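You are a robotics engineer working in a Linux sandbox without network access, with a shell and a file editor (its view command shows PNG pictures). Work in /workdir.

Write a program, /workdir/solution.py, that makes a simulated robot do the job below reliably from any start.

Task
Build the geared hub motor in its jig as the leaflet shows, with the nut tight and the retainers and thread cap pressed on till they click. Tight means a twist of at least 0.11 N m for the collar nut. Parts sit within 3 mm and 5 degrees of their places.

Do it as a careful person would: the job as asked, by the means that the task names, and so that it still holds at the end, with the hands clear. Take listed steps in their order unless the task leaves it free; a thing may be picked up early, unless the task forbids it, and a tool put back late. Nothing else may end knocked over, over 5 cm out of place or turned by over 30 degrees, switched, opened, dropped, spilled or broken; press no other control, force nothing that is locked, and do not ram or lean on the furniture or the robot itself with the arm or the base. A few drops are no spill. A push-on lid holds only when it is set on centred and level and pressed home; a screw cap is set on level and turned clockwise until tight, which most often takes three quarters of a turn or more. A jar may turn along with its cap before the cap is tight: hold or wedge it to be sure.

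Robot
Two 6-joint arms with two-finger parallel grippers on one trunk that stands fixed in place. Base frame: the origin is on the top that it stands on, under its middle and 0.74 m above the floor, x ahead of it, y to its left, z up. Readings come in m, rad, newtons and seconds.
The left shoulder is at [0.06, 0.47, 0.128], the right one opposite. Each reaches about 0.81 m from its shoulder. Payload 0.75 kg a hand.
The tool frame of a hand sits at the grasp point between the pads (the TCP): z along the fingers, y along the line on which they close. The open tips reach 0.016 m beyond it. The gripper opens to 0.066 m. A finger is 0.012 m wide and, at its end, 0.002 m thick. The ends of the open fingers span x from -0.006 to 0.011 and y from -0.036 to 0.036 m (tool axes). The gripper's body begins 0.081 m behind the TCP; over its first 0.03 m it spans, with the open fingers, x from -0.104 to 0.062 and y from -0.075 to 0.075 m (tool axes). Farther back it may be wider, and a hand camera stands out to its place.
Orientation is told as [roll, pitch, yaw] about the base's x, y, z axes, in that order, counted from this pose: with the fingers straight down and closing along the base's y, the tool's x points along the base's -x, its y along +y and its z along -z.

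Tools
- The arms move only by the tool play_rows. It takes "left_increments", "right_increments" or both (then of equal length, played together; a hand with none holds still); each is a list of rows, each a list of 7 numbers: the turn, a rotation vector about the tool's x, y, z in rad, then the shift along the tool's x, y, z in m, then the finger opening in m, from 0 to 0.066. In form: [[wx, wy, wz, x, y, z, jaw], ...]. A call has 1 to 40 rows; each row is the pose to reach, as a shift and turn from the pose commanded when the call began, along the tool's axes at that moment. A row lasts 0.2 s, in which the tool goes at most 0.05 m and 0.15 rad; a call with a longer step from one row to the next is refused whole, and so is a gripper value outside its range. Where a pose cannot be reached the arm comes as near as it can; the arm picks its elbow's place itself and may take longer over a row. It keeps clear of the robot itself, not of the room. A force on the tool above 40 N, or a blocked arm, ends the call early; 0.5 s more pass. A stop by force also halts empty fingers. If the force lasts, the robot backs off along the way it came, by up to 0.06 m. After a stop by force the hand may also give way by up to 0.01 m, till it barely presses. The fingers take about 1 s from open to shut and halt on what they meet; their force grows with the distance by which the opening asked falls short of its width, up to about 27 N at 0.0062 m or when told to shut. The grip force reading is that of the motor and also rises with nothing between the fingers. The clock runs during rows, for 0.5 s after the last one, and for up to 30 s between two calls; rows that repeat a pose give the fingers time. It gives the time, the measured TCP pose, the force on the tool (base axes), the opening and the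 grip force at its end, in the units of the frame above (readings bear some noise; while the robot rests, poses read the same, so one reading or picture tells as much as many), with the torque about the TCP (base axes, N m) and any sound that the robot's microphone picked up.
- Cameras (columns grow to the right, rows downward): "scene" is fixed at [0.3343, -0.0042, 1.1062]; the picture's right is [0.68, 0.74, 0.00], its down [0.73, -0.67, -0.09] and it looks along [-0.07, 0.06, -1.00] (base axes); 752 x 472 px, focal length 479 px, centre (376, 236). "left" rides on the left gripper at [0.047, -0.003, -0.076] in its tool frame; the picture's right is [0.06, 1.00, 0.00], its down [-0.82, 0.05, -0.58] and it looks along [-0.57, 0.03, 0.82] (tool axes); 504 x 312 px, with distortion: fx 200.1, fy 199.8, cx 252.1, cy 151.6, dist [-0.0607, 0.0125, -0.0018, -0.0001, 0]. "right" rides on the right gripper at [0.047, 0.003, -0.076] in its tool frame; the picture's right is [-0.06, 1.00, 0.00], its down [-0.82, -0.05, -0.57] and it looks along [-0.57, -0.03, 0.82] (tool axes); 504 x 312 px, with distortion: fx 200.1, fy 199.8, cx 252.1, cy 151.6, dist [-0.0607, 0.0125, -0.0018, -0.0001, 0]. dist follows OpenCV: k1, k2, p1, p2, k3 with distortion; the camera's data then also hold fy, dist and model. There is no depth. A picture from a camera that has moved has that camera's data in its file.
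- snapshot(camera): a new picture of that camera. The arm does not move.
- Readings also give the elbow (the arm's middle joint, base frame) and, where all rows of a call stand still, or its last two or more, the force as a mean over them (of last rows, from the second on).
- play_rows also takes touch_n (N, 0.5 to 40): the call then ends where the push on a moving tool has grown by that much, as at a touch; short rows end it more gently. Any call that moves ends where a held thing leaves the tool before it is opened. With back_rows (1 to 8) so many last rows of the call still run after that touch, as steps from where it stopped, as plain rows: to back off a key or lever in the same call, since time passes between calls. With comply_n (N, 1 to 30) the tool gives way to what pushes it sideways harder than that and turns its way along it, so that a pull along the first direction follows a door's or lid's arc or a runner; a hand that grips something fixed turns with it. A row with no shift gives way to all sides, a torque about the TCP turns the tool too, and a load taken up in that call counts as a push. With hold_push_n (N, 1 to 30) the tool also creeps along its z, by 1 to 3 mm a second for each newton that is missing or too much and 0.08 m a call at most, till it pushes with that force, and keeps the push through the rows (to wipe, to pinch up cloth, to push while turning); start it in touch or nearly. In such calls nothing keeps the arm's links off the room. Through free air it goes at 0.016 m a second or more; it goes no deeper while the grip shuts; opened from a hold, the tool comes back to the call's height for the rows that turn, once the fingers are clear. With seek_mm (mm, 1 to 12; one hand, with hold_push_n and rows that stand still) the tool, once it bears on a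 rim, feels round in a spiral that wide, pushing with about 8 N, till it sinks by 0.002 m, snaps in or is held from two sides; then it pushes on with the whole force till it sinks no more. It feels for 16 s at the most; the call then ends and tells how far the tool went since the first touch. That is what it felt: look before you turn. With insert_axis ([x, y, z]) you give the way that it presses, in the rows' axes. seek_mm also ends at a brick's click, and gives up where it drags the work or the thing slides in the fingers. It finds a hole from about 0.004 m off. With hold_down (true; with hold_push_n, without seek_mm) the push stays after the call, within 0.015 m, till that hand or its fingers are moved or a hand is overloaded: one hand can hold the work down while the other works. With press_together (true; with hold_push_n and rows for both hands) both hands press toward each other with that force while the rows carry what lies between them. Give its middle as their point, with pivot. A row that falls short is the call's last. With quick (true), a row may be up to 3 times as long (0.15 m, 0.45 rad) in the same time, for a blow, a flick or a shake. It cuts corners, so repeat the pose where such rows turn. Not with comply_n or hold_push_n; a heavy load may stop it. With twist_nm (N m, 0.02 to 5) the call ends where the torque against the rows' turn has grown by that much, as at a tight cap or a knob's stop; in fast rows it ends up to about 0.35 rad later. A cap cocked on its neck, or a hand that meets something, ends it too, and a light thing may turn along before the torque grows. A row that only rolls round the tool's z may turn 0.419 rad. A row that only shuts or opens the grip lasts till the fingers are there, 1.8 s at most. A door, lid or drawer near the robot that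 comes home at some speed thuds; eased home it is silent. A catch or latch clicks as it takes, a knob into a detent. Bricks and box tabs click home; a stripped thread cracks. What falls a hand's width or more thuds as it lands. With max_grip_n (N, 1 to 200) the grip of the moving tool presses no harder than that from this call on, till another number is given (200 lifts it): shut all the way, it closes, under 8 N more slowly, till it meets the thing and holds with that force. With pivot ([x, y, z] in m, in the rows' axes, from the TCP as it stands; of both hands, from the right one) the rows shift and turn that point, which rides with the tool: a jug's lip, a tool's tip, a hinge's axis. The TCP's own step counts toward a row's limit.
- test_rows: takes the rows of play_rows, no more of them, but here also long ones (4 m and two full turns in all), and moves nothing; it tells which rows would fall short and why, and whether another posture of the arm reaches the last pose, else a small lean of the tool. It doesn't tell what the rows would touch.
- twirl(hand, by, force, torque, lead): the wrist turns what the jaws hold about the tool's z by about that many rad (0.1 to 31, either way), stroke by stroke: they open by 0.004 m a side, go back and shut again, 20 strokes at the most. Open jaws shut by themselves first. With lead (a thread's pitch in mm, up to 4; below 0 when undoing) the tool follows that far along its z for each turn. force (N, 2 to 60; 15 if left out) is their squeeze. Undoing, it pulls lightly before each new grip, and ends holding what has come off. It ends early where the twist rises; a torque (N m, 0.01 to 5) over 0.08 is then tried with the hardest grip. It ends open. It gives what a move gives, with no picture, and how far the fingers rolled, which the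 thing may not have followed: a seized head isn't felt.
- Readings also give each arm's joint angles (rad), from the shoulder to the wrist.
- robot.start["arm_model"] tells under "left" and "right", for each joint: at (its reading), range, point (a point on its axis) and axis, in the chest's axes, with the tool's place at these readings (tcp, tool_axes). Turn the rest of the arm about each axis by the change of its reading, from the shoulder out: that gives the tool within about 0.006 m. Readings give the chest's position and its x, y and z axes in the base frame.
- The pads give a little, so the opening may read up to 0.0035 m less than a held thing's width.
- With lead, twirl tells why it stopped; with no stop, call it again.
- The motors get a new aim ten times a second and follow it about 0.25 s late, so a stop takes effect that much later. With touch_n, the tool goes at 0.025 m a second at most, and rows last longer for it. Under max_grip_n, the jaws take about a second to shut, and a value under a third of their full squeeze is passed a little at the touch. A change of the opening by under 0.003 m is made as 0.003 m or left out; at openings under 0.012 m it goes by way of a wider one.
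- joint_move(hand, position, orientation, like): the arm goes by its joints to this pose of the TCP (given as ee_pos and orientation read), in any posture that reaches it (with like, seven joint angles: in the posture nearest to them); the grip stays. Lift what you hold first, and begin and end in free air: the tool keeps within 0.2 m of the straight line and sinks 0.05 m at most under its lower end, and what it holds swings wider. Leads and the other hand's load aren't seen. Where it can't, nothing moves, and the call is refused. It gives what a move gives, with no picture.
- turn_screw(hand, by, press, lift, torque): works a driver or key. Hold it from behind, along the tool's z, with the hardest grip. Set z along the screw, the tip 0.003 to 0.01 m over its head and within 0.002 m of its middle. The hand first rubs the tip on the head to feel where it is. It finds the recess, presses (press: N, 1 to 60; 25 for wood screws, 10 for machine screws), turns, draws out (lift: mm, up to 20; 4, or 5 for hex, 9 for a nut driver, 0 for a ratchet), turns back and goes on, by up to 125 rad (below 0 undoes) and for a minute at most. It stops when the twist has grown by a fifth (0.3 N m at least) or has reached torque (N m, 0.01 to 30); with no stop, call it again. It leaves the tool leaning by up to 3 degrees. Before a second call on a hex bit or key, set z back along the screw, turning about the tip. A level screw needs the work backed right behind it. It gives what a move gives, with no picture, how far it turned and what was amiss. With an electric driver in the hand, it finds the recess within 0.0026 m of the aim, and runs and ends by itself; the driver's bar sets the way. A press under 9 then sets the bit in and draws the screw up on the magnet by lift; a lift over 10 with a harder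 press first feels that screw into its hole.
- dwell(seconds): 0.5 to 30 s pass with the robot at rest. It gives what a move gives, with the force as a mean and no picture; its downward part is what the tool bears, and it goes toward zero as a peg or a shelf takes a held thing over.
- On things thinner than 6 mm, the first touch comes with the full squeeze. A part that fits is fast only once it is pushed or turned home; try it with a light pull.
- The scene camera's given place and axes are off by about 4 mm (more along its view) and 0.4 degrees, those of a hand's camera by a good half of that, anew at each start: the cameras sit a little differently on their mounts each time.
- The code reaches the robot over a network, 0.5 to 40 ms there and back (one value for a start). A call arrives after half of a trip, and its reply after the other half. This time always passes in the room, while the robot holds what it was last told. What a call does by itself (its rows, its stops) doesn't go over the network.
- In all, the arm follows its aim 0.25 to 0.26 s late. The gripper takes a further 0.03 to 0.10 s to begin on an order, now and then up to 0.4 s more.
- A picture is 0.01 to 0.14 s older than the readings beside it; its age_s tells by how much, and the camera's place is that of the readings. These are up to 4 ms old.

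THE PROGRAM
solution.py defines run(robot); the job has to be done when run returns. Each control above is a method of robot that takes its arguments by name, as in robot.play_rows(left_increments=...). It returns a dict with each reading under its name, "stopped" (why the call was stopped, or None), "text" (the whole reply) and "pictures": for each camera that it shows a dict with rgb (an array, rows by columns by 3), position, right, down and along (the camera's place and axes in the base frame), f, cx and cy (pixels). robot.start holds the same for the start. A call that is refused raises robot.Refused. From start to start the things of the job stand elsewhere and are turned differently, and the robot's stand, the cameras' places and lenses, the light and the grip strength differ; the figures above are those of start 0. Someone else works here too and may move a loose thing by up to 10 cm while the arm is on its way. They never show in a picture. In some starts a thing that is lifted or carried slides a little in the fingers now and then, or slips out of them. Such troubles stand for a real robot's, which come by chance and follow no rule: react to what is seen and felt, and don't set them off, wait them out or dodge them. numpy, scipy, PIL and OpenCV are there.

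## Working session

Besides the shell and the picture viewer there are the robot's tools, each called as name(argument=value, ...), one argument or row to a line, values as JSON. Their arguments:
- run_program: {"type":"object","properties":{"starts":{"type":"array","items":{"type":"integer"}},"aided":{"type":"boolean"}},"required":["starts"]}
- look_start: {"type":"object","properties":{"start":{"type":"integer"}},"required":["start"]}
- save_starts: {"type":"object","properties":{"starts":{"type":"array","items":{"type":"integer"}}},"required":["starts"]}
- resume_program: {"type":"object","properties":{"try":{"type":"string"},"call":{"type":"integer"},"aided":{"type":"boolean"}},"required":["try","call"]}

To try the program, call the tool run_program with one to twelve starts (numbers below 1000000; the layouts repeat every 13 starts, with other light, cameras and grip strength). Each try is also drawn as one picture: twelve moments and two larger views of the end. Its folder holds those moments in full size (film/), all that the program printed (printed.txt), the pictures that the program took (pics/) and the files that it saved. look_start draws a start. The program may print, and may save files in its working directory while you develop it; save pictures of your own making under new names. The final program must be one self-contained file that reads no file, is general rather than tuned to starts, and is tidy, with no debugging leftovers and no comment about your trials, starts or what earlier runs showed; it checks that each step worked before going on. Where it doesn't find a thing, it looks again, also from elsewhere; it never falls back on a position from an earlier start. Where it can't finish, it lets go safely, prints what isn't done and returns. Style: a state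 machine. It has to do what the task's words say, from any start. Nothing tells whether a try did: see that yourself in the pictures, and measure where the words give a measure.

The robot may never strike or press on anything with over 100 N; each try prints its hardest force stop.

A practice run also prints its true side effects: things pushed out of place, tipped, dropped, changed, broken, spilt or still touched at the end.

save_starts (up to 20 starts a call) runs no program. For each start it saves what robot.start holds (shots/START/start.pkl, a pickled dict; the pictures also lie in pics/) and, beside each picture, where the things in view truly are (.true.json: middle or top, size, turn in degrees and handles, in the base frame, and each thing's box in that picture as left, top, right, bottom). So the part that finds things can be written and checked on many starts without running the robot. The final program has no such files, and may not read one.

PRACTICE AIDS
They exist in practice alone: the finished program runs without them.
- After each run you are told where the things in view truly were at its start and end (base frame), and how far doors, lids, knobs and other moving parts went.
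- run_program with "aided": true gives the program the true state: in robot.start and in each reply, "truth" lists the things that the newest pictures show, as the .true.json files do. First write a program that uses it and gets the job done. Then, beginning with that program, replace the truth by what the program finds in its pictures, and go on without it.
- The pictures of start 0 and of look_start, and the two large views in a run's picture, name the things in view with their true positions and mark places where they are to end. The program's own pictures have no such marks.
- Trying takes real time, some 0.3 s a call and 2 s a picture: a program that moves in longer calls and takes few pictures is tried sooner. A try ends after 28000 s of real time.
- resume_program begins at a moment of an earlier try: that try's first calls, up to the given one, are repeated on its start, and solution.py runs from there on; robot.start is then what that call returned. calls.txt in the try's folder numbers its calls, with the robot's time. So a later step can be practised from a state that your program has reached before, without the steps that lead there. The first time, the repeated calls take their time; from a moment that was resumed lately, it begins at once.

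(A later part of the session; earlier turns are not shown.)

```bash
cd /workdir && cat src/90_machine.py
```

```text
# ---------------------------------------------------------------- the state machine

class State(enum.Enum):
    SURVEY = enum.auto()
    CHOOSE = enum.auto()
    SEARCH = enum.auto()
    REACH = enum.auto()
    GRASP = enum.auto()
    CARRY = enum.auto()
    ALIGN = enum.auto()
    INSERT = enum.auto()
    RELEASE = enum.auto()
    CHECK = enum.auto()
    PRESS = enum.auto()
    TIGHTEN = enum.auto()
    SET_ASIDE = enum.auto()
    RECOVER = enum.auto()
    FINISH = enum.auto()


# How often a state may be entered for one step.
PATIENCE = {State.SURVEY: 3, State.SEARCH: 6, State.ALIGN: 36, State.INSERT: 22, State.PRESS: 5, State.TIGHTEN: 4}
USUAL_PATIENCE = 14
# What is tried when a part will not go in: a shift (mm) and a turn (degrees). After each round it is set aside and taken anew.
NUDGES = [(0, 0, 0), (0, 0, 0), (1.2, 0, 5), (-1.2, 0, -5), (0, 1.2, 10), (0, -1.2, -10),
          (0, 0, 0), (0, 0, 0), (1.7, 1.7, 15), (-1.7, -1.7, -15), (1.7, -1.7, 3), (-1.7, 1.7, -3)]
ROUND = 6
LIGHT_PUSH, FIRM_PUSH, HARD_PUSH = 4.5, 13, 27
SEAT_TOLERANCE, TILT_TOLERANCE = 2.2 * MM, 4 * DEG
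STROKE = 240 * DEG


class Builder:
    """Takes the steps of the leaflet in their order. Each state is a method that returns the next one."""

    def __init__(self, robot):
        self.robot = robot
        self.cell = Cell(robot)
        self.planner = Planner(self.cell)
        self.state, self.done, self.trouble, self.abandoned = State.SURVEY, 0, None, False
        self.begin_step()

    def begin_step(self):
        self.visits = dict.fromkeys(State, 0)
        self.plan, self.last_seen, self.fastened = None, None, False
        self.searches, self.nudges, self.unseen, self.height = 0, 0, 0, 0.0
        self.planner.barred.clear()
        for arm in self.cell.arms.values():
            arm.sounds.clear()

    def run(self):
        while self.state is not State.FINISH:
            self.visits[self.state] += 1
            if self.visits[self.state] > PATIENCE.get(self.state, USUAL_PATIENCE):
                self.state = self.give_up()
                continue
            try:
                self.state = getattr(self, self.state.name.lower())()
            except (Setback, self.robot.Refused) as trouble:
                self.state, self.trouble = State.RECOVER, str(trouble)
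        self.finish()

    @property
    def step(self):
        return STEPS[self.done]

    @property
    def arm(self):
        return self.plan.arm

    @property
    def part(self):
        return self.plan.part

    @property
    def seat(self):
        return self.plan.seat

    # ---- finding the parts

    def survey(self):
        """Look over the bench from above, then from lower down between the things, and learn the arms' errors on the way."""
        cell = self.cell
        shift = np.array([0.015, 0, 0.01]) * (self.visits[State.SURVEY] - 1)
        views = cell.sweep(HIGH_VIEWS, shift)
        cell.calibrate(views)
        cell.recount(views)
        if not {"axle", "bell", "shell"} & set(cell.missing()):
            views += cell.sweep(LOW_VIEWS, shift)
            cell.calibrate(views)
            cell.recount(views)
        return State.SURVEY if {"jig", "axle", "bell", "shell"} & set(cell.missing()) else State.CHOOSE

    def choose(self):
        """Plan the next step. A part that lies astray or out of reach first goes to a better place."""
        if self.abandoned or self.done == len(STEPS):
            return State.FINISH
        step = self.step
        if step.kind in self.cell.missing():
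            return State.SEARCH
        astray, loose = (self.cell.having(step.kind, status) for status in (Status.ASTRAY, Status.LOOSE))
        self.plan = (None if astray else self.planner.direct(step)) or self.planner.detour(step, (astray + loose)[0])
        if self.plan is None:
            raise Setback(f"no arm can take the {step.kind} to its seat")
        return State.REACH

    def search(self):
        """Look for a missing part: round the place where it was last seen, then all over the bench."""
        cell, point = self.cell, self.last_seen
        self.searches += 1
        if point is not None and self.searches == 1:
            cell.take_stock(cell.sight(at_height(point, 0), 0.27, count=3), point[:2] - 0.16, point[:2] + 0.16)
        else:
            cell.take_stock(cell.sweep(LOW_VIEWS if self.searches % 2 else HIGH_VIEWS, np.array([0.005, 0, 0]) * self.searches))
        return State.CHOOSE

    def lose_part(self):
        self.trouble = f"the {self.part.kind} was not where it should be"
        self.cell.parts.remove(self.part)
        self.last_seen, self.searches, self.plan = self.part.pose.p, 0, None
        return State.SEARCH

    # ---- taking a part

    def reach(self):
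        """Bring the open hand over the part, and see whether it is still there."""
        arm, part, grasp = self.arm, self.part, self.plan.grasp
        self.cell.make_way_for(arm)
        arm.jaw = opening(part.kind)
        arm.travel(grasp.moved(self.planner.lift(part) * (UP - at_height(grasp.R[:, 2], 0))), self.cell.posts())
        fit = self.cell.fit_standing(part, [self.cell.look(arm)])
        if fit.support < LEAST_SUPPORT:
            self.cell.phantoms.append(part.pose.p)
            return self.lose_part()
        part.pose = fit.pose
        if part.status is Status.LOOSE:
            part.home = upright(fit.pose.p, yaw_of(fit.pose))
        if strides(grasp, self.plan.grasp, 5 * MM, 8 * DEG) > 1:
            return State.CHOOSE
        if not arm.may_go(self.plan.grasp):
            self.planner.barred += [self.plan.grasp] * 2
            return State.CHOOSE
        return State.GRASP

    def grasp(self):
        arm, part, grip, goal = self.arm, self.part, GRIPS[self.part.kind], self.plan.grasp
        above = raised(goal, part.shape.height - grip.height * MM + 6 * MM)
        arm.line(above)
        arm.settle(above, across=1.5 * MM, tries=2)
        arm.line(goal, 0.006)
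        if arm.pose.p[2] - goal.p[2] > 4.5 * MM:
            raise Setback(f"the fingers met something on their way to the {part.kind}")
        arm.settle(goal, across=1 * MM, height=1 * MM, tries=5)
        arm.grip(0.0, grip.force)
        if not self.holding():
            raise Setback(f"the fingers did not get the {part.kind}")
        view = self.cell.look(arm)
        self.cell.follow([part], [view], standing_freedom(part, 2 * MM))
        hold = (view.pose @ arm.model.fingers).inverse() @ part.pose
        if not grip.offset:
            hold.p[1] -= hold.apply(UP * grip.height * MM)[1]
        lifted, arm.slack.weight = raised(arm.pose, self.planner.lift(part)), grip.weight
        arm.line(lifted, 0.008)
        if lifted.p[2] - arm.pose.p[2] > 14 * MM:
            self.planner.barred.append(goal)
            arm.line(goal, 0.008, learn=False)
            raise Setback(f"the {part.kind} would not come free")
        self.plan.hold, part.status = hold, Status.HELD
        return State.CARRY

    def holding(self):
        return self.arm.jaw == 0 and abs(self.arm.width - GRIPS[self.part.kind].width * MM) < 4 * MM

    def carried(self):
        """Where the part is, as far as the hand can tell."""
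        return self.arm.pose @ self.plan.hold

    def look_at_hold(self):
        """Measure how the part sits in the fingers."""
        arm, part = self.arm, self.part
        if not self.holding():
            raise Setback(f"the {part.kind} has left the fingers")
        view = self.cell.look(arm)
        hand = view.pose @ arm.model.fingers
        part.pose = hand @ self.plan.hold
        fit = self.cell.fit_held(part, hand, view)
        if fit.support > LEAST_SUPPORT:
            part.pose, self.plan.hold = fit.pose, hand.inverse() @ fit.pose
        arm.load = load_balls(part.shape, self.plan.hold)
        return view

    # ---- fitting a part

    def carry(self):
        self.look_at_hold()
        if not self.planner.turn_anew(self.plan):
            self.trouble = f"the {self.part.kind} cannot be fitted as it is held"
            return State.SET_ASIDE
        self.height = self.seat.step.entry * MM
        self.arm.travel(self.plan.hand(self.height + HOVER), self.cell.posts(), 0.7)
        return State.ALIGN

    def nudged(self, z):
        x, y, twist = NUDGES[self.nudges % len(NUDGES)]
        return self.plan.hand(z, twist * DEG).moved(np.array([x, y, 0]) * MM)

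    def align(self):
        """Bring the part level and centred just over where it has to go in."""
        arm, view = self.arm, self.look_at_hold()
        if self.seat.base.kind == "carrier" and self.nudges:
            self.cell.follow_carrier([view])
        if self.seat.miss(self.carried().p) > 6 * MM and self.height < self.seat.step.entry * MM - 1 * MM:
            arm.rise(self.seat.step.entry * MM + HOVER - self.carried().p[2])
            self.height = self.seat.step.entry * MM
        near = self.nudged(self.height + 3.5 * MM)
        if tilt_of(self.seat.pose.inverse() @ self.carried()) > 4 * DEG and self.visits[State.ALIGN] % 3:
            arm.line(raised(near, 6 * MM), 0.005)
            return State.ALIGN
        arm.line(near, 0.004)
        arm.settle(near, self.plan.hold.p)
        return State.INSERT

    def insert(self):
        """Feel the part into its opening with a light push, then take it down the way that it has found."""
        arm, step, point = self.arm, self.seat.step, self.plan.hold.p
        started = (step.started + 0.1 * (self.nudges % ROUND)) * MM
        caught = max(started, self.height - 5 * MM)
        arm.feed(self.nudged, point, caught - 0.8 * MM, GENTLE_STRIDE, LIGHT_PUSH)
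        reached = self.carried().p
        if reached[2] < caught:
            shift = reached - self.nudged(reached[2]).apply(point)
            stride = 8 * MM if caught - step.let_go * MM > 0.01 else GENTLE_STRIDE
            arm.feed(lambda z: self.nudged(z).moved(shift), point, step.let_go * MM, stride, min(FIRM_PUSH, GRIPS[step.kind].force / 2))
        z = self.carried().p[2]
        if z < started:
            return State.RELEASE
        self.trouble = f"the {step.kind} would not go in"
        self.height = min(z, step.entry * MM)
        arm.line(self.nudged(self.height + 9 * MM), 0.004, learn=False)
        return self.try_again(State.ALIGN)

    def try_again(self, state):
        self.nudges += 1
        return state if self.nudges % ROUND else State.SET_ASIDE

    def release(self):
        arm, part, seat = self.arm, self.part, self.seat
        part.pose, part.status = self.carried(), Status.FITTED
        if seat.step.base == "bench":
            part.pose, part.status = upright(at_height(part.pose.p, seat.pose.p[2]), yaw_of(part.pose)), Status.LOOSE
        self.unseen = 0
        arm.ease()
        arm.unload(opening(part.kind))
        arm.line(self.plan.hand(seat.step.entry * MM + HOVER), 0.012, learn=False)
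        return State.CHECK if part.status is Status.FITTED else State.CHOOSE

    def look_at_work(self, with_axle_top):
        """Views of the part that was put on last; the axle and the carrier are followed in them."""
        cell, part, seat = self.cell, self.part, self.seat
        top = seat.pose.p[2] + part.shape.height if part.kind == "shell" else part.top[2]
        highest = max(top, AXLE_TOP * MM * with_axle_top)
        middle = at_height(cell.having("jig")[0].pose.p, (top + highest) / 2)
        views = cell.sight(middle, 0.135 + highest - middle[2], self.arm, 2 + 2 * self.unseen)
        if part.kind != "axle":
            cell.follow_axle(views)
        if seat.base.kind == "carrier":
            cell.follow_carrier(views)
        return views

    def check(self):
        """See how the part sits, and what it still needs."""
        step, part, seat = self.step, self.part, self.seat
        self.fastened |= any("snap" in sound for arm in self.cell.arms.values() for sound in arm.sounds)
        secured = self.fastened or step.fastening is Fastening.NONE
        left_at, yaw = max(part.pose.p[2], step.seat * MM), yaw_of(part.pose)
        views = self.look_at_work(secured and any(later.base == "axle" for later in STEPS[self.done + 1:][:1]))
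        heights = np.linspace(step.seat * MM, left_at, int((left_at - step.seat * MM) / 0.005 + 1.7))
        fit = self.cell.fit_seated(part, [seat.at(z) @ upright((0, 0, 0), yaw - yaw_of(seat.pose)) for z in heights], views)
        if fit.support < LEAST_SUPPORT:
            self.unseen += 1
            return State.CHECK if self.unseen < 2 else self.lose_part()
        part.pose, self.trouble = fit.pose, f"the {part.kind} would not go home"
        tilt = tilt_of(fit.pose) - 0.6 * MM / part.shape.radius
        if not self.fastened and (seat.miss(fit.pose.p) > 4 * MM or tilt > TILT_TOLERANCE):
            part.status = Status.ASTRAY
            return State.CHOOSE
        if step.fastening is Fastening.THREAD and not secured:
            return State.TIGHTEN
        if not secured or fit.pose.p[2] > step.seat * MM + SEAT_TOLERANCE:
            return State.PRESS
        home = at_height(fit.pose.p, step.seat * MM)
        part.pose = Pose(home, fit.pose.R) if part.kind == "axle" else upright(home, yaw_of(fit.pose))
        self.done, self.trouble = self.done + 1, None
        self.begin_step()
        return State.CHOOSE

    def press(self):
        """Push the part home with the fingertips."""
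        step, part = self.step, self.part
        top, floor = part.top, step.seat * MM + part.shape.height
        clear = max(top[2] + 0.015, step.entry * MM + HOVER)
        arm, hold = self.planner.prod(part, floor, clear)

        def track(z):
            return Pose(at_height(top, z)) @ hold.inverse()

        self.plan.arm = arm
        self.cell.make_way_for(arm)
        arm.grip(GRIPS[part.kind].prod * MM)
        arm.travel(track(clear), self.cell.posts())
        self.cell.look(arm)
        arm.line(track(top[2] + 4 * MM), 0.005)
        arm.settle(track(top[2] + 4 * MM), hold.p)
        most = HARD_PUSH + 3 * (self.visits[State.PRESS] > 1)
        arm.feed(track, hold.p, floor, 4 * MM, most, most if step.fastening is Fastening.CLICK else FIRM_PUSH)
        part.pose = raised(part.pose, min(arm.pose.apply(hold.p)[2] - top[2], 0))
        arm.ease()
        arm.line(track(clear), 0.012, learn=False)
        return State.CHECK

    def tighten(self):
        """Turn the nut down stroke by stroke with an upright hand, until the twist says that it is tight."""
        nut, seat = self.part, self.step.seat * MM
        arm = self.plan.arm = self.planner.wrench(nut)
        self.cell.make_way_for(arm)
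        arm.jaw = opening("nut")
        azimuth = arm.bearing(nut.top) + STROKE / 2
        azimuth += wrap(yaw_of(nut.pose) - azimuth, 60 * DEG)
        arm.travel(hand_at(at_height(nut.top, AXLE_TOP * MM + 0.016), attitude(azimuth), NUT_AXIS), self.cell.posts())
        self.cell.follow([nut], [self.cell.look(arm)], freedom([1 * MM, 1 * MM, 0.5 * MM], [0, 0, 12 * DEG]))
        azimuth += wrap(yaw_of(nut.pose) - azimuth, 60 * DEG)
        for stroke in range(13):
            goal = hand_at(nut.pose.p + UP * 5.5 * MM, attitude(azimuth), NUT_AXIS)
            if stroke == 0:
                arm.line(goal, 0.005)
            arm.settle(goal, NUT_AXIS, across=1 * MM, height=1.2 * MM)
            arm.grip(0.0)
            if not self.holding():
                raise Setback("the fingers did not get the nut by its flats")
            turned = self.stroke(nut.pose.p[2] - seat > 3 * MM)
            z = max(seat, nut.pose.p[2] - THREAD_PITCH * turned / (2 * np.pi))
            nut.pose = upright(at_height(nut.pose.p, z), yaw_of(nut.pose) - turned)
            arm.grip(opening("nut"))
            if self.fastened:
                break
            azimuth += wrap(yaw_of(nut.pose) - azimuth, 60 * DEG)
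            arm.spin(-turned)
        arm.rise(0.035)
        return State.CHECK

    def stroke(self, running_free):
        """One clockwise stroke; the steps get shorter as the twist grows."""
        arm, turned, twist = self.arm, 0.0, 0.0
        while turned < STROKE - 1 * DEG or twist > 0.1 and turned < STROKE + 30 * DEG:
            by = (6 if twist > 0.1 else 120 if running_free else 20) * DEG
            arm.spin(by)
            turned, twist = turned + by, arm.torque[2]
            if twist > TIGHT:
                arm.play([arm.aim] * 4)
                if arm.torque[2] > TIGHT - 0.02:
                    self.fastened = True
                    arm.spin(-2 * DEG)
                    break
        return turned

    # ---- when something goes wrong

    def guided(self):
        """Whether the held part is on the way into its seat."""
        point = self.carried().p
        return self.seat.miss(point) < 6 * MM and point[2] < self.seat.step.entry * MM + 2 * HOVER

    def set_aside(self):
        """Take the held part to the bench, which sets it level again."""
        if self.guided():
            self.arm.line(self.plan.hand(self.seat.step.entry * MM + HOVER), 0.008, learn=False)
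        self.part.pose = self.carried()
        self.plan = self.planner.detour(self.step, self.part, self.plan) or self.plan
        return State.CARRY

    def recover(self):
        """Back off, and go on from what the hand has."""
        if self.plan is None:
            return State.CHOOSE if self.cell.having("jig") else State.SURVEY
        arm, part = self.arm, self.part
        if part.status is not Status.HELD:
            if arm.jaw == 0:
                arm.unload(opening(part.kind))
            arm.rise(0.03)
            return State.CHECK if part.status is Status.FITTED else State.CHOOSE
        part.pose, guided = self.carried(), self.guided()
        if self.holding():
            self.height = min(part.pose.p[2], self.seat.step.entry * MM)
            arm.rise(0.01)
            return self.try_again(State.ALIGN if guided else State.CARRY)
        if guided:
            return State.RELEASE
        arm.unload(opening(part.kind))
        arm.rise(0.02)
        return self.lose_part()

    def give_up(self):
        """End the work; a part that is still held is first taken to the bench."""
        self.trouble = self.trouble or f"too many tries to {self.state.name.lower()}"
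        if self.abandoned or not self.cell.having(self.step.kind, Status.HELD):
            return State.FINISH
        self.abandoned, self.visits = True, dict.fromkeys(State, 0)
        return State.SET_ASIDE

    def let_go(self):
        """Lower the held part until it bears on something, and open the hand."""
        arm, start = self.arm, self.carried()
        arm.feed(lambda z: raised(start, z - start.p[2]) @ self.plan.hold.inverse(), self.plan.hold.p, 0.0, 6 * MM, LIGHT_PUSH)
        self.part.pose, self.part.status = self.carried(), Status.ASTRAY
        arm.ease()
        arm.unload(opening(self.part.kind))
        arm.rise(0.04)

    def finish(self):
        """Clear the hands away, and say what is not done."""
        chores = [functools.partial(self.cell.park, arm) for arm in sorted(self.cell.arms.values(), key=lambda arm: abs(arm.pose.p[1]))]
        for chore in [self.let_go] * any(part.status is Status.HELD for part in self.cell.parts) + chores:
            try:
                chore()
            except (Setback, self.robot.Refused) as trouble:
                print(f"While clearing the hands away, {trouble}.")
        if self.done < len(STEPS):
            print(f"Stopped: {self.trouble}. Not fitted: {', '.join(step.kind for step in STEPS[self.done:])}.")
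        else:
            print("The hub motor is built.")


def run(robot):
    Builder(robot).run()
```

```bash
cd /workdir && cat src/30_edges.py src/40_space.py && cat exp/trace.py
```

```text
# ---------------------------------------------------------------- fitting outlines to pictures

EDGE_STEP = 0.25
EDGE_NOISE = 0.35


class Outline:
    """Points on a body's edges, their tangents, and the change of colour towards the tangent's right."""

    def __init__(self, points, tangents, contrasts):
        self.points = np.asarray(points, float)
        self.tangents = np.broadcast_to(tangents, self.points.shape)
        self.contrasts = np.broadcast_to(contrasts, self.points.shape)

    def only(self, keep):
        return Outline(self.points[keep], self.tangents[keep], self.contrasts[keep])

    @staticmethod
    def join(outlines):
        return Outline(*(np.vstack([getattr(o, name) for o in outlines])
                         for name in ("points", "tangents", "contrasts")))

    def project(self, view, pose):
        """Pixels and unit normals in a view."""
        pixels = view.pixels(pose.apply(self.points))
        along = unit(view.pixels(pose.apply(self.points + 1e-5 * self.tangents)) - pixels + 1e-12)
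        return pixels, np.c_[-along[:, 1], along[:, 0]]


def segment(start, end, count, contrast):
    start, end = np.asarray(start, float), np.asarray(end, float)
    return Outline(np.linspace(start, end, count), unit(end - start), contrast)


def expected_part(change, contrasts):
    """How much of a change of colour is the expected one; no contrast means that any will do."""
    return np.where(contrasts.any(-1), (change * contrasts).sum(-1), np.linalg.norm(change, axis=-1) / 3 ** 0.5)


def edge_strengths(view, pixels, normals, contrasts, reach):
    """Offsets along the normals and the strength of the expected edge at each."""
    offsets = np.arange(-reach - 0.75, reach + 0.76, EDGE_STEP)
    lines = pixels[:, None] + offsets[:, None] * normals[:, None]
    aside = 0.8 * np.c_[normals[:, 1], -normals[:, 0]][:, None]
    colours = sum(sample(view.smooth(), lines + k * aside, cv2.INTER_CUBIC) for k in (-1, 0, 1)) / 3
    return offsets[2:-2], expected_part(colours[:, 4:] - colours[:, :-4], contrasts[:, None])


def find_edges(view, pixels, normals, contrasts, reach):
    """The best edge near each pixel and a weight for it."""
    offsets, strength = edge_strengths(view, pixels, normals, contrasts, reach)
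    middle = strength[:, 1:-1]
    peaks = (middle >= strength[:, :-2]) & (middle > strength[:, 2:])
    merit = peaks * np.maximum(middle, 0) * np.exp(-0.7 * (offsets[1:-1] / reach) ** 2)
    rows, best = np.arange(len(pixels)), merit.argmax(1) + 1
    before, peak, after = (strength[rows, best + k] for k in (-1, 0, 1))
    shift = offsets[best] + EDGE_STEP * np.clip(0.5 * (before - after) / (before - 2 * peak + after - 1e-9), -1, 1)
    weight = (merit.max(1) > 0) * np.clip((peak - 3) / 9, 0, 1)
    return pixels + shift[:, None] * normals, weight


class Fit:
    """A body's pose fitted to edges. The columns of freedom are its likely steps away from the guess."""

    def __init__(self, views, outline_of, guess, freedom, reaches=(3, 2, 1.5, 1.5), start=0.0):
        amounts = np.zeros(freedom.shape[1]) + start
        self.support, self.count = 0.0, 0
        for reach in reaches:
            pose = guess.moved(freedom @ amounts)
            seen = []
            for view in views:
                outline = outline_of(view, pose)
                if len(outline.points):
                    pixels, normals = outline.project(view, pose)
                    seen.append((view, outline.points, normals,
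                                 *find_edges(view, pixels, normals, outline.contrasts, reach)))
            if not seen:
                break
            weight = np.concatenate([entry[4] for entry in seen])

            def misses(step):
                trial = guess.moved(freedom @ (amounts + step))
                return np.concatenate([((view.pixels(trial.apply(points)) - found) * normals).sum(1)
                                       for view, points, normals, found, _ in seen])

            miss, J = slopes(misses, len(amounts), 1e-3)
            step = np.zeros(len(amounts))
            for scale in np.geomspace(reach, 0.3 * reach, 5):
                trust = weight / (1 + ((miss + J @ step) / scale) ** 2) ** 2 / EDGE_NOISE ** 2 / 4
                normal = J.T @ (J * trust[:, None]) + np.eye(len(amounts))
                step = -np.linalg.solve(normal, J.T @ (trust * miss) + amounts)
            amounts = amounts + step
            self.count = len(miss)
            self.support = np.mean(weight * (np.abs(miss + J @ step) < 0.6))
        self.pose = guess.moved(freedom @ amounts)
        self.merit = self.support - 0.006 * amounts @ amounts


def edge_merits(views, outline_of, guess, steps):
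    """For each step away from the guess, how well the outline then lies on edges."""
    turns = Rotation.from_rotvec(steps[:, 3:]).as_matrix() @ guess.R
    merits = [np.zeros((len(steps), 1))]
    for view in views:
        outline = outline_of(view, guess)
        outline = outline.only(slice(None, None, len(outline.points) // 120 + 1))
        if len(outline.points):
            pixels, ahead = (view.pixels(points @ turns.transpose(0, 2, 1) + (guess.p + steps[:, None, :3]))
                             for points in (outline.points, outline.points + 1e-4 * outline.tangents))
            along, slope = unit(ahead - pixels + 1e-12), sample(view.gradient(), pixels)
            change = slope[..., 3:] * along[..., :1] - slope[..., :3] * along[..., 1:]
            merits.append(np.tanh(expected_part(change, outline.contrasts) / 10))
    return np.hstack(merits).mean(1)


def best_fit(views, outline_of, guesses, freedom, tries=600):
    """The best of the fits that begin at the most promising ones of many poses round the guesses."""
    amounts = np.random.default_rng(0).normal(0, 1.2, (tries, freedom.shape[1])) * (np.arange(tries) > 0)[:, None]
    merits = np.array([edge_merits(views, outline_of, guess, amounts @ freedom.T) for guess in guesses])
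    merits -= 0.006 * (amounts ** 2).sum(1)
    fits = []
    for _ in range(4):
        n, best = np.unravel_index(merits.argmax(), merits.shape)
        fits.append(Fit(views, outline_of, guesses[n], freedom, (2.5, 1.5, 1.5), amounts[best]))
        merits[n, np.linalg.norm(amounts - amounts[best], axis=1) < 0.5] = -np.inf
    return max(fits, key=lambda fit: fit.merit)


def freedom(shift, twist=(0, 0, 0), axes=np.eye(3), lever=(0, 0, 0)):
    """Likely shifts along and turns about the given axes, as steps of a pose that lies a lever off the pivot."""
    steps = np.kron(np.eye(2), axes) * np.r_[shift, twist]
    steps[:3] += np.cross(steps[3:].T, lever).T
    return steps[:, steps.any(0)]


FINGER_EDGES = np.array([[[14.22, 12.04, -8], [9.89, 3.34, 13]],
                         [[7, 0, 15.9], [1.5, 0, 15.7]],
                         [[-1.34, 0.23, 13], [-13.44, 3.57, -20]]]) * MM


FINGER_BLOCKS = np.array([[[9.3, 0, 16], [9.3, 2.2, 16], [0, 0, 16], [0, 2.2, 16],
                           [20, 5, -40], [20, 24, -40], [-22, 5, -42], [-22, 24, -42]],
                          [[24, 6, -37], [24, 25, -37], [27, 7, -50], [27, 26, -50],
                           [18, 7, -68], [18, 27, -68], [-24, 6, -56], [-24, 26, -56]]]) * MM


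def cover_fingers(view, hand, width):
    """Mark the pixels that the fingers hide."""
    for block in FINGER_BLOCKS:
        for side in (-1, 1):
            corners = (block + [0, width / 2, 0]) * [1, side, 1]
            points = np.linspace(corners[:, None], corners, 8).reshape(-1, 3)
            pixels = np.clip(view.pixels(hand.apply(points)), -900, 1400)
            cv2.fillConvexPoly(view.covered, cv2.convexHull(np.int32(np.rint(pixels))), 1)
    view.covered = cv2.dilate(view.covered, np.ones((5, 5), np.uint8))


def finger_outline(width):
    edges = []
    for side in (-1, 1):
        for ends, count in zip(FINGER_EDGES, (20, 8, 24)):
            start, end = ((ends + [0, width / 2, 0]) * [1, side, 1])[::side]
            edges.append(segment(start, end, count, [0, 1, 0]))
    return Outline.join(edges)


def find_fingers(views, mount, width):
    """The hand's pose in its camera's axes, from the open fingers' outline in the mean of some views."""
    mean = copy.copy(views[0])
    mean.rgb = np.mean([view.rgb for view in views], 0)
    mean.pose = Pose(CAMERA_ON_HAND + [0, mount.p[1], 0], mount.R)
    outline = finger_outline(width)
    fit = Fit([mean], lambda view, pose: outline, Pose(), freedom([3 * MM] * 3, [0.3 * DEG] * 3), (14, 7, 3, 1.5, 1.5))
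    return mean.pose.inverse() @ fit.pose, fit.support


# ---------------------------------------------------------------- free space

TIP = np.array([4.5, 0, 16]) * MM
FINGER_SECTIONS = np.array([[16, 0, 9, 0, 2], [0, -6, 12.5, 1.5, 8.7], [-20, -13.4, 17, 3.6, 17],
                            [-40, -22, 25, 5, 24], [-52, -25, 27, 6, 26], [-72, -20, 18, 7, 27]])
HAND_BOXES = [(-21, 18, 77, -96, -72), (18, 38, 10, -92, -82), (38, 63, 14, -94, -70), (-38, -21, 40, -94, -84),
              (-108, -84, 25, -125, -92), (-84, -62, 25, -138, -99), (-62, -25, 25, -132, -108)]
ARM_FEET = ((0.06, 0.47), (0.06, -0.47))


def post(centre, top, radius, half=(0, 0), yaw=0.0):
    """An upright obstacle: a rectangle of given half sides, grown by a radius."""
    return [centre[0], centre[1], top, radius, *half, yaw]


# The camera pole, the leaflet behind it, and the arms' feet on their eight-sided plates.
FIXED_POSTS = np.array([post((0, 0), 0.062, 0.05), post((0, 0), 0.11, 0.034), post((-0.012, 0), 0.2, 0.03),
                        post((-0.05, 0), 1.0, 0.045), post((-0.2, 0), 0.2, 0.04, (0.08, 0.2))]
                       + [post(foot, 0.19, 0.085) for foot in ARM_FEET]
                       + [post(foot, 0.022, 0.003, (0.098, 0.039), n * 45 * DEG) for foot in ARM_FEET for n in range(4)])


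def box_points(x0, x1, half, z0, z1):
    axes = [np.linspace(a, b, int((b - a) / 8) + 2) for a, b in ((x0, x1), (-half, half))]
    return np.stack(np.meshgrid(*axes, [z0, z1]), -1).reshape(-1, 3)


def finger_points():
    heights = np.r_[np.arange(16, -20, -4), np.arange(-20, -73, -8)]
    sections = np.array([np.interp(-heights, -FINGER_SECTIONS[:, 0], column) for column in FINGER_SECTIONS.T]).T
    return np.array([[x, y, z] for z, x0, x1, y0, y1 in sections for x in np.linspace(x0, x1, 5) for y in (y0, y1)])


FINGER_POINTS = finger_points() * MM
BODY_POINTS = np.vstack([box_points(*box) for box in HAND_BOXES]) * MM
WRIST_POINTS = np.linspace([0, 0, -0.128], [0, 0, -0.2], 4)


def balls(points, radius):
    return np.c_[points, np.full(len(points), radius)]


@functools.lru_cache(8)
def hand_balls(width):
    """The hand as balls (x, y, z, radius) in its own axes."""
    finger = FINGER_POINTS + [0, width / 2, 0]
    return np.vstack([balls(finger, 0), balls(finger * [1, -1, 1], 0), balls(BODY_POINTS, 3 * MM),
                      balls(WRIST_POINTS, 0.036)])


def load_balls(shape, pose):
    """A held part as balls."""
    points = [[*radius * heading(angle)[:2], z] for _, radius, bottom, top in shape.tubes
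              for z in np.linspace(bottom, top, int((top - bottom) / 0.012) + 2)
              for angle in np.linspace(0, 2 * np.pi, int(radius / 0.0015) + 4, endpoint=False)]
    return balls(pose.apply(points), 2 * MM)


def gaps_aside(x, y, posts):
    """For each post and point, the level distance between them."""
    px, py, _, radius, half_x, half_y, yaw = posts.T[..., None]
    along = np.abs((x - px) * np.cos(yaw) + (y - py) * np.sin(yaw)) - half_x
    across = np.abs((y - py) * np.cos(yaw) - (x - px) * np.sin(yaw)) - half_y
    return np.hypot(np.maximum(along, 0), np.maximum(across, 0)) + np.minimum(np.maximum(along, across), 0) - radius


def gaps(cloud, pose, posts):
    """For each ball that rides on a pose, its gap to the bench or the nearest post."""
    x, y, z = pose.apply(cloud[:, :3]).T.astype(np.float32)
    reach = np.hypot(x - x.mean(), y - y.mean()).max() + 0.045
    near = posts[(posts[:, 2] > z.min() - 0.045) & (gaps_aside(x.mean(), y.mean(), posts)[:, 0] < reach)].astype(np.float32)
    aside, above = gaps_aside(x, y, near), z - near[:, 2:3]
    apart = np.where((aside > 0) & (above > 0), np.hypot(aside, above), np.maximum(aside, above))
    return np.minimum(z, apart.min(0, initial=1)) - cloud[:, 3]


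def hand_at(point, R, tip=TIP):
    """The hand's pose with given axes and a point of it, by default the middle between its fingertips, at a point."""
    return Pose(point - R @ tip, R)


# ---- development harness: logging, tiles, checkpoints
NAMES={'drive cover':'drive cover','sealed bearing':'bearing','long axle':'axle','planet carrier':'carrier','planet gear':'gear','rotor bell':'bell','small stator':'stator','hub shell':'shell','top cover':'top cover','dust seal':'seal','brass spacer':'spacer','thick washer':'washer','gear retainer':'retainer','collar nut':'nut','thread cap':'cap'}
class T: moves=[]; B=None; map=None; shots={}; events=[]; t0=time.time(); fits=[]; last=None
def to_map(p):
    if T.map is None: return np.array(p,float)
    return T.map.apply(p)
def truth_of(view,kind,near):
    c=[t for t in getattr(view,'truth',None) or [] if NAMES.get(t['name'])==kind]
    if not c: return None
    return min(c,key=lambda t:np.linalg.norm(to_map(t['centre'])-near))
_snap=Arm.snapshot
def snapshot(self):
    v=_snap(self); v.truth=self.robot.rec[-1][2].get('truth'); v.n=self.robot.n; T.last=v; return v
Arm.snapshot=snapshot
_locate=BenchMap.locate
def locate(self,view):
    before=view.pose; r=_locate(self,view)
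    log('    look',view.hand,'#%d'%view.n,'n%d'%r[0],'jump',view.pose.minus(before)[:3]*1000,'left',view.pose.minus(self.models[view.hand].true_camera(view.q))[:3]*1000); return r
BenchMap.locate=locate
_outline_of=Cell.outline_of
def outline_of(self,*parts):
    f=_outline_of(self,*parts); f.kind=parts[0].kind; return f
Cell.outline_of=outline_of
_best=best_fit
def best_fit(views,outline_of,guesses,loose,tries=600):
    fit=_best(views,outline_of,guesses,loose,tries); B=T.B
    if B.state in (State.SURVEY,) or not views: return fit
    kind=getattr(outline_of,'kind',None) or [k for k,s in SHAPES.items() if s is outline_of.__self__][0]
    sh=SHAPES[kind]; c=fit.pose.apply(UP*sh.height/2); t=truth_of(views[-1],kind,c); g=min(guesses,key=lambda g:np.linalg.norm(fit.pose.minus(g)*[1,1,1,.01,.01,.01])); d=fit.pose.minus(g)
    log('    fit',kind,'s%.2f'%fit.support,'n%d'%fit.count,'at',np.round(fit.pose.p*1000,1),'d',np.round(d[:3]*1000,1),np.round(d[3:]/DEG,1),'tilt %.1f'%(tilt_of(fit.pose)/DEG),'' if t is None else 'ERR %s tilt %s'%(np.round((c-to_map(t['centre']))*1000,1),t['tilt']))
    T.fits.append(dict(step=B.done,state=B.state.name,kind=kind,pose=fit.pose,guess=g,support=fit.support,views=[v.n for v in views],truth=t and dict(t,centre=to_map(t['centre'])),tries=tries,hand=views[0].pose@B.cell.arms[views[0].hand].model.fingers))
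    for v in views:
        if v.n not in T.shots:
            w=slim(v); w.rgb=cv2.imencode('.png',v.rgb,[cv2.IMWRITE_PNG_COMPRESSION,1])[1]; w.covered=cv2.imencode('.png',v.covered)[1]; w.stains=w.looks=None; T.shots[v.n]=w
    return fit
_play=Arm.play
def play(self,aims,**k):
    n=len(self.sounds); q0,a0=self.q,self.aim
    try: _play(self,aims,**k)
    finally:
        B=T.B; txt=''
        T.moves.append(dict(n=self.robot.n,hand=self.hand,q0=q0,a0=a0,aims=np.array(aims[-12:]),q=self.q,F=self.force,T=self.torque,state=B.state.name,step=B.done,held=len(self.load)>0,slack=self.slack.state.copy(),by=sys._getframe(1).f_code.co_name+'/'+sys._getframe(2).f_code.co_name))
        if B.plan is not None and B.plan.arm is self and B.state.name in ('GRASP','ALIGN','INSERT','RELEASE','PRESS','TIGHTEN','RECOVER'):
            if B.part.status is Status.HELD: h=B.carried(); txt='part %s tilt %.1f'%(np.round(B.plan.seat.pose.local(h.p)*[1e3,1e3,0]+[0,0,h.p[2]*1e3],1),tilt_of(B.plan.seat.pose.inverse()@h)/DEG)
            else: p=self.pose.apply(TIP); txt='tip %s'%np.round((p-at_height(B.part.pose.p,0))*1e3,1)
            log('      %d'%self.robot.n,txt,'F',self.force,'T %.2f'%self.torque[2],'w %.1f'%(self.width*1e3),self.sounds[n:] or '')
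        elif self.sounds[n:]: log('      heard',self.sounds[n:])
Arm.play=play
def short(e):
    e=str(e)
    for k,v in (('passed its limit','FORCE'),('left the tool','SLIP'),('blocked','BLOCK'),('fell short','SHORT'),('no free way','NOWAY')):
        if k in e: return v
    return e[-22:].replace(' ','_')
def wrapped(name):
    f=getattr(Builder,name)
    def g(self):
        if name=='choose' and self.visits[State.CHOOSE]==1: checkpoint(self); save_shots()
        log(name.upper(),self.done,STEPS[min(self.done,len(STEPS)-1)].kind,'call',self.robot.n,'t %.0f'%self.robot.rec[-1][2].get('time_s',0) if self.robot.rec else '','real %.0f'%(time.time()-T.t0))
        try: r=f(self)
        except (Setback,self.robot.Refused) as e:
            log('  SETBACK',e); T.events.append('%d%s:%s'%(self.done,name[:4],short(e))); raise
        if name=='survey': after_survey(self)
        if name=='choose' and r is State.REACH:
            p=self.plan; a=p.arm.stance(p.grasp); b=p.arm.stance(p.hand(p.seat.pose.p[2])); log('  plan',p.arm.hand,'to',p.seat.step.base,'m%.1f'%p.merit,'at',np.round(p.part.pose.p*1e3),'lean %.0f twist %.0f -> %.0f'%(a[5]/DEG,a[3]/DEG,b[3]/DEG))
        if r is State.SEARCH and name!='choose' or (name=='insert' and r is not State.RELEASE) or name in('search','set_aside') or (name=='press' and self.visits[State.PRESS]>1) or (name=='reach' and r is State.CHOOSE) or (name=='check' and r is State.CHECK): T.events.append('%d%s'%(self.done,name[:4]))
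        if name=='check' and r is State.CHOOSE and self.plan is not None: T.events.append('%dASTRAY'%self.done); log('  ASTRAY')
        if name=='choose' and r is State.REACH and self.plan.seat.step.base=='bench': T.events.append('%ddetour'%self.done)
        if name=='search': log('  missing',self.cell.missing(),'truth',[(t['name'],t['centre'],t['tilt']) for t in (T.last.truth or []) if NAMES.get(t['name'])==self.step.kind])
        return r
    setattr(Builder,name,g)
for _s in State:
    if _s is not State.FINISH: wrapped(_s.name.lower())
def after_survey(B):
    tr={}
    for name,k,o in B.robot.rec:
        for t in o.get('truth') or []: tr[t['name'],round(t['centre'][0],2),round(t['centre'][1],2)]=t
    log('  parts',[(p.kind,*np.round(p.pose.p[:2]*1e3).astype(int).tolist()) for p in B.cell.parts],'missing',B.cell.missing())
    pairs=[(t['centre'][:2],p.pose.p[:2]) for t in tr.values() for p in B.cell.having(NAMES.get(t['name'])) if np.linalg.norm(p.pose.p[:2]-t['centre'][:2])<.018 and p.kind not in('axle','shell')]
    if len(pairs)>4:
        a,b=np.array(pairs).transpose(1,0,2); ca,cb=a.mean(0),b.mean(0); a0,b0=a-ca,b-cb; ang=np.arctan2((a0[:,0]*b0[:,1]-a0[:,1]*b0[:,0]).sum(),(a0*b0).sum()); R=turn(UP*ang); sc=np.linalg.norm(b0)/np.linalg.norm(a0); R[:2]*=sc
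        T.map=Pose(np.r_[cb,0]-R@np.r_[ca,0],R); log('  map',T.map.p*1e3,ang/DEG,'scale %.4f'%sc,'rms',np.std(T.map.apply(np.c_[a,0*a[:,0]])[:,:2]-b)*1e3)
def slim(v):
    v=copy.copy(v); v.blurred=None; return v
def checkpoint(B):
    full=B.cell.bench.views; B.cell.bench.views=[slim(v) for v in full]
    for v in B.cell.bench.views: v.rgb=v.covered=None; v.looks=v.looks.astype(np.float32)
    dump('ck%02d.pkl'%B.done,(B,B.robot.n,T.map)); B.cell.bench.views=full
def save_shots():
    dump('fits.pkl',(T.fits,T.shots)); dump('moves.pkl',T.moves)
RESUME=None; UNTIL=99; EXPERIMENT=None
def run(robot):
    robot=Spy(robot)
    try:
        if RESUME:
            B,robot.n,T.map=undump(RESUME,robot); B.visits[State.CHOOSE]=0
            for a in B.cell.arms.values(): assert np.abs(np.array(robot.start[a.hand+'_ee_pos'])-a.read.p).max()<.004,'replay diverged'
        else: B=Builder(robot)
        T.B=B; del STEPS[UNTIL:]; (EXPERIMENT or Builder.run)(B)
    except Exception:
        import traceback; print(traceback.format_exc()[-500:]); log(traceback.format_exc())
    save_shots(); print('calls',robot.n,'real %.0f cpu %.0f mem %d'%(time.time()-T.t0,time.process_time(),__import__('resource').getrusage(0).ru_maxrss/1000),' '.join(k+('x%d'%n if n>1 else '') for k,n in ((k,len(list(g))) for k,g in itertools.groupby(T.events)))[-300:])
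```

```bash
cd /workdir && cat t49.py; echo ------; cat t46.py; echo -----; cat ed.py; cat src/35_shapes.py
```

```text
from t47 import *
# h: cn rn jn6 xs xr lag0(6) band0 walk(1) walk2 rho_settle rho_line
g=np.r_[np.zeros(6),[2.43,3.36,7.3,2.35,3.29,2.95],[0,-2.53,-2.4,-6.85,-4.7,0],[0,-3.71,-3.41,-17.5,-6.04,0],[0,1.63,0,0,0,0],[0,1.15,0,0,0,0]]
def run(h,report=False):
    cn,rn,jn,xs,xr,lag0,band0,walk,walk2,r1,r2=h[0],h[1],h[2:8],h[8],h[9],h[10:16],h[16],h[17],h[18],h[19],h[20]
    ll=0; out=[]; Rc=np.diag([cn]*3+[rn]*3)**2
    for r,hand,S in D:
        X=np.zeros(24); P=np.diag(np.r_[[xs]*3,[xr]*3,lag0,band0*np.array([2.3,10.8,7.4,2.5,3.8,2.2]),[cn]*3,[rn]*3])**2
        for m in S:
            if m['reset']: X[:6]=0; P[:6]=0; P[:,:6]=0; P[:6,:6]=np.eye(6)*.1
            P[range(6,12),range(6,12)]+=((walk*m['travel'])**2+walk2**2)*lag0**2
            rho={'settle':r1/(1+r1),'line':r2/(1+r2)}.get(m['by'],0); X[18:]*=rho; P[18:]*=rho; P[:,18:]*=rho; P[18:,18:]+=(1-rho**2)*Rc
            k=m['k']
            if not len(k): continue
            H=np.hstack([m['G'],np.eye(6),np.diag(m['side']*np.r_[1,(3.36+1.63*abs(m['tw'][1]))/11.5,1,1,1,1]),m['Ji']])[k]; Y=(m['y']*1e3-design(m)@g)[k]
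            Sg=H@P@H.T+np.diag(jn[k]**2); Si=np.linalg.inv(Sg); V=Y-H@X; K=P@H.T@Si; X+=K@V; P-=K@H@P
            ll+=V@Si@V+np.linalg.slogdet(Sg)[1]
            if report: out.append((m,V))
    if report:
        for by in ('travel','line','settle'):
            E=np.array([m['J'][:3,m['k']]@V for m,V in out if m['by']==by]); print(by,len(E),'rms',E.std(0),'p95 lateral %.2f'%np.percentile(np.hypot(*E[:,:2].T),95),end='; ')
        print()
    return ll
h=np.array([.5,3,.4,1,.67,.3,.3,.3,3,2.7,.67,2,2,.67,1.3,1,.1,.15,.15,.5,.2]); best=run(h,True); print(best)
for it in range(3):
    for i in range(len(h)):
        for f in (1.3,1/1.3):
            better=False
            while True:
                h2=h.copy(); h2[i]*=f; v=run(h2)
                if v<best-1: h,best,better=h2,v,True
                else: break
            if better: break
print(h,best); run(h,True)
for name,idx in (('no ou',[19,20]),('no band',[16]),('no walk',[17,18]),('no lag',list(range(10,16)))):
    h2=h.copy(); h2[idx]=1e-4; print(name,'%.0f'%run(h2,True))
------
# dataset of free moves for the slack model
import sys; args=sys.argv[1:]; sys.argv=['x','']
from dev import *
import pickle
D=[]
for run in sorted(glob.glob('runs/048_start*')):
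    M=undump(run+'/moves.pkl'); B=undump(run+'/ck00.pkl')[0]
    for hand,arm in B.cell.arms.items():
        mod=arm.model; seq=[]; prev=None; reset=False; wt=0
        for m in M:
            if m['hand']!=hand: continue
            if prev is not None and np.abs(m['a0']-prev['q']).max()<1e-9: reset=True
            prev=m; q=m['q']; dq=q-m['q0']; aims=np.vstack([m['a0'],m['aims']]) if len(m['aims'])<12 else m['aims']
            if m['by']=='grip/grasp': wt=GRIPS[STEPS[m['step']].kind].weight
            if m['by'].startswith('unload'): wt=0
            free=m['by'].startswith('follow') and m['state'] in('SURVEY','REACH','CARRY','ALIGN','CHECK','PRESS','GRASP','SEARCH') and not(m['state']=='PRESS' and m['by']=='follow/line' and q[2]<m['q0'][2]) and not(m['state']=='GRASP' and wt)
            if not free: continue
            if m['by']=='follow/travel':
                d=np.diff(aims,axis=0); side=np.sign(d[-5:].sum(0)); ok=(d[-7:]*side>=-1e-4).all(0)&(np.abs(d[-7:].sum(0))>.035)
            else: side=np.sign(dq); ok=(np.abs(dq)>np.array([2,3,3,2,2.5,2])*1e-3)&(np.sign(aims[-1]-aims[0])==side)
            J=mod.jacobian(q,np.array([.2,0,.2])*0+mod.forward(q).p); p=mod.forward(q).p
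            seq.append(dict(q=q,dq=dq,y=aims[-1]-q,side=side*ok,J=J,p=p,tw=mod.weight_torques(q),tl=mod.load_torques(q,wt),reset=reset,by=m['by'][7:],state=m['state'],step=m['step'],travel=np.abs(dq).max())); reset=False
        D.append((run[-2:],hand,seq))
pickle.dump(D,open('v/slack.pkl','wb')); print([(r,h[0],len(s),sum(x['reset'] for x in s)) for r,h,s in D])
-----
def ed(name,*pairs):
    import glob
    p=glob.glob('/workdir/src/%s*.py'%name)[0]; s=open(p).read()
    for a,b in zip(pairs[::2],pairs[1::2]):
        assert s.count(a)==1,(s.count(a),a); s=s.replace(a,b)
    open(p,'w').write(s)


# ---------------------------------------------------------------- the parts' shapes (mm, from the middle of the underside)

ANY = np.zeros(3)
LIGHT = np.array([1, 1, 1]) / 3
PALE = np.array([0.6, 0, 0.4])
RED = np.array([0.7, -0.5, -0.2])
YELLOW = np.array([0.6, 0.1, -0.7])
BLUE = np.array([-0.2, -0.5, 0.7])


def circle(radius, z, inside, centre=(0, 0)):
    """A level circle; inside is the colour that grows across it towards its middle."""
    angles = np.linspace(0, 2 * np.pi, 8 if radius < 2 else 24 if radius < 6.5 else 48 if radius < 25 else 90, endpoint=False)
    out = np.c_[np.cos(angles), np.sin(angles), 0 * angles]
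    return Outline((radius * out + [*centre, z]) * MM, np.cross(UP, out), -inside)


def polygon(sides, across, z, inside):
    """A level regular polygon with one flat facing y."""
    corners = [heading((2 * n - 1) * np.pi / sides + np.pi / 2) * across / 2 / np.cos(np.pi / sides) + UP * z
               for n in range(sides + 1)]
    return Outline.join([segment((0.85 * a + 0.15 * b) * MM, (0.15 * a + 0.85 * b) * MM, 7 + int(across / 10), -inside)
                         for a, b in zip(corners, corners[1:])])


class Shape:
    """Tubes (bore, radius, bottom, top) that make up a body, its edges, and flanks and rims that show only as a silhouette."""

    def __init__(self, tubes, edges, flanks=(), rims=()):
        self.tubes = np.array(tubes, float) * MM
        self.edges, self.flanks, self.rims = Outline.join(edges), flanks, rims
        self.radius, self.height = self.tubes[:, 1].max(), self.tubes[:, 3].max()

    def hides(self, points, eye):
        """Which of the points lie behind the body; all in the body's own axes."""
        bore, radius, bottom, top = (self.tubes + np.array([1, -1, 1, -1]) * 0.2 * MM).T[..., None]
        way = unit(eye - points) + 1e-9
        first, last = np.maximum(np.sort([(z - points[:, 2]) / way[:, 2] for z in (bottom, top)], 0), 0.7 * MM)
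        nearest = np.clip(-(points * way)[:, :2].sum(1) / (way[:, :2] ** 2).sum(1), first, last)
        r = np.linalg.norm(points[:, :2] + np.array([nearest, first, last])[..., None] * way[:, :2], axis=-1)
        return ((last > first) & (r[0] < radius) & (r.max(0) > bore)).any(0)

    def outline(self, view, pose):
        eye = pose.local(view.pose.p)
        pieces = [self.edges] + [rim.only(((eye - rim.points) * rim.points)[:, :2].sum(1) < 0) for rim in self.rims]
        for radius, bottom, top, inside, *centre in self.flanks:
            middle = np.array([*(centre or (0, 0)), 0]) * MM
            gap = (eye - middle)[:2]
            if np.linalg.norm(gap) > 2 * radius * MM:
                for side in (-1, 1):
                    foot = middle + radius * MM * heading(
                        np.arctan2(gap[1], gap[0]) + side * np.arccos(radius * MM / np.linalg.norm(gap)))
                    ends = [foot + UP * bottom * MM, foot + UP * top * MM][::side]
                    pieces.append(segment(*ends, int(np.clip((top - bottom) / 1.5, 4, 30)), -inside))
        outline = Outline.join(pieces)
        outline = outline.only(view.sees(pose.apply(outline.points)))
        return outline.only(~self.hides(outline.points, eye))


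PIN_CIRCLE, PIN_TOP = 30.0, 29.0
PINS = [PIN_CIRCLE * heading(n * 120 * DEG)[:2] for n in range(3)]

SHAPES = {
    "jig": Shape([(48, 65.4, 32, 40), (57.4, 65.4, 40, 44), (0, 13.5, 8, 38)],
                 [circle(48, 39.9, -YELLOW), circle(48, 32, -YELLOW), circle(65.4, 43.6, YELLOW), circle(65.4, 32.2, YELLOW),
                  polygon(4, 27.8, 38.3, LIGHT), polygon(4, 14.7, 38.3, -LIGHT), polygon(4, 151, 7, -LIGHT)]),
    "drive cover": Shape([(9, 57, 0, 5), (9, 50.8, 5, 9.8), (16.1, 20.5, 9.8, 18)],
                         [circle(56.8, 4.8, PALE), circle(9.1, 9.8, -PALE), circle(20.6, 17.8, ANY)]),
    "bearing": Shape([(6.2, 16, 0, 10)],
                     [circle(9.3, 9.8, -RED), circle(12.9, 9.8, RED), circle(15.3, 9.8, PALE)]),
    "axle": Shape([(0, 6, 0, 186), (0, 8.5, 48, 51)],
                  [circle(8.4, 50.7, -LIGHT), circle(8.4, 48.3, -LIGHT), circle(4.4, 186, ANY)],
                  [(5.9, 30, 45, ANY), (5.9, 55, 105, ANY), (5.9, 107, 157, ANY), (5.9, 160, 183, ANY)]),
    "carrier": Shape([(6.1, 42, 0, 10), (6.1, 8, 10, 38)],
                     [circle(42, 9.1, ANY), circle(18.9, 10, -LIGHT), circle(20.6, 10, LIGHT), circle(6.1, 37.8, -LIGHT)]
                     + [circle(3.7, PIN_TOP - 1, LIGHT, pin) for pin in PINS],
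                     [(3.8, 13, 26, ANY, *pin) for pin in PINS]),
    "gear": Shape([(4, 17, 0, 12)],
                  [circle(7.1, 12, LIGHT), circle(9.4, 12, -LIGHT), circle(5.1, 12, -LIGHT), circle(17.4, 12, PALE)]),
    "retainer": Shape([(0, 7, 0.7, 8.3), (0, 6, 0, 9)],
                      [circle(5.8, 9.3, ANY), circle(6.7, 0.7, RED)], [(7, 1, 8, RED)], [circle(6.9, 8.4, RED)]),
    "bell": Shape([(8.8, 14, 0, 22), (8.8, 45, 22, 25), (36, 42, 26, 49), (42, 45, 26, 50)],
                  [circle(41.2, 50.1, -YELLOW), circle(38.8, 49.3, -LIGHT), circle(8, 25.2, -YELLOW)], rims=[circle(44.4, 50.7, YELLOW)]),
    "stator": Shape([(6.1, 37, 5, 20), (6.1, 13, 0, 36.5)],
                    [circle(12.8, 36.4, LIGHT), circle(6.2, 37.6, -LIGHT), circle(37.2, 4.9, -LIGHT)], rims=[circle(37.1, 20.5, -LIGHT)]),
    "shell": Shape([(52, 57, 0, 91), (57, 67, 79, 82), (57, 67, 9, 12), (48.5, 52, 27, 42)],
                   [circle(66.85, 81, -LIGHT), circle(66.85, 10, -LIGHT), circle(56.8, 90.8, LIGHT), circle(52.2, 91, -LIGHT),
                    circle(51.5, 1.5, LIGHT), circle(48.4, 26.5, -LIGHT)]
                   + [circle(1.3, 82, LIGHT, 62 * heading(n * 20 * DEG)[:2]) for n in range(18)], [(57, 16, 74, -LIGHT)]),
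    "top cover": Shape([(13.7, 57, 0, 5), (16, 20.5, 6, 15.5)],
                       [circle(57.1, 5, BLUE), circle(17.5, 15.7, -LIGHT), circle(14, 0.5, ANY)]),
    "seal": Shape([(6, 18, 0.5, 8)], [circle(17.9, 0.9, -LIGHT), circle(6, 1.5, LIGHT)], [(18, 1, 8, -LIGHT)], [circle(17.9, 8.5, -LIGHT)]),
    "spacer": Shape([(6.2, 10, 0, 14)],
                    [circle(9.8, 13.8, YELLOW), circle(6.5, 13.6, -YELLOW)], [(10, 1, 12, YELLOW)]),
    "washer": Shape([(6.9, 15, 0, 4)],
                    [circle(14.8, 3.8, ANY), circle(7, 3.9, -LIGHT)]),
    "nut": Shape([(5.5, 12, 0, 2.5), (5.5, 10.5, 2.5, 13.5)],
                 [polygon(6, 20.6, 13.5, PALE), polygon(6, 10.8, 13.5, -PALE)]),
    "cap": Shape([(0, 9, 0.5, 13.4), (0, 8, 0, 14)],
                 [circle(7.9, 14.2, ANY), circle(8.8, 0.5, YELLOW)], [(9, 1, 13, YELLOW)], [circle(8.9, 13.4, YELLOW)]),
}
```

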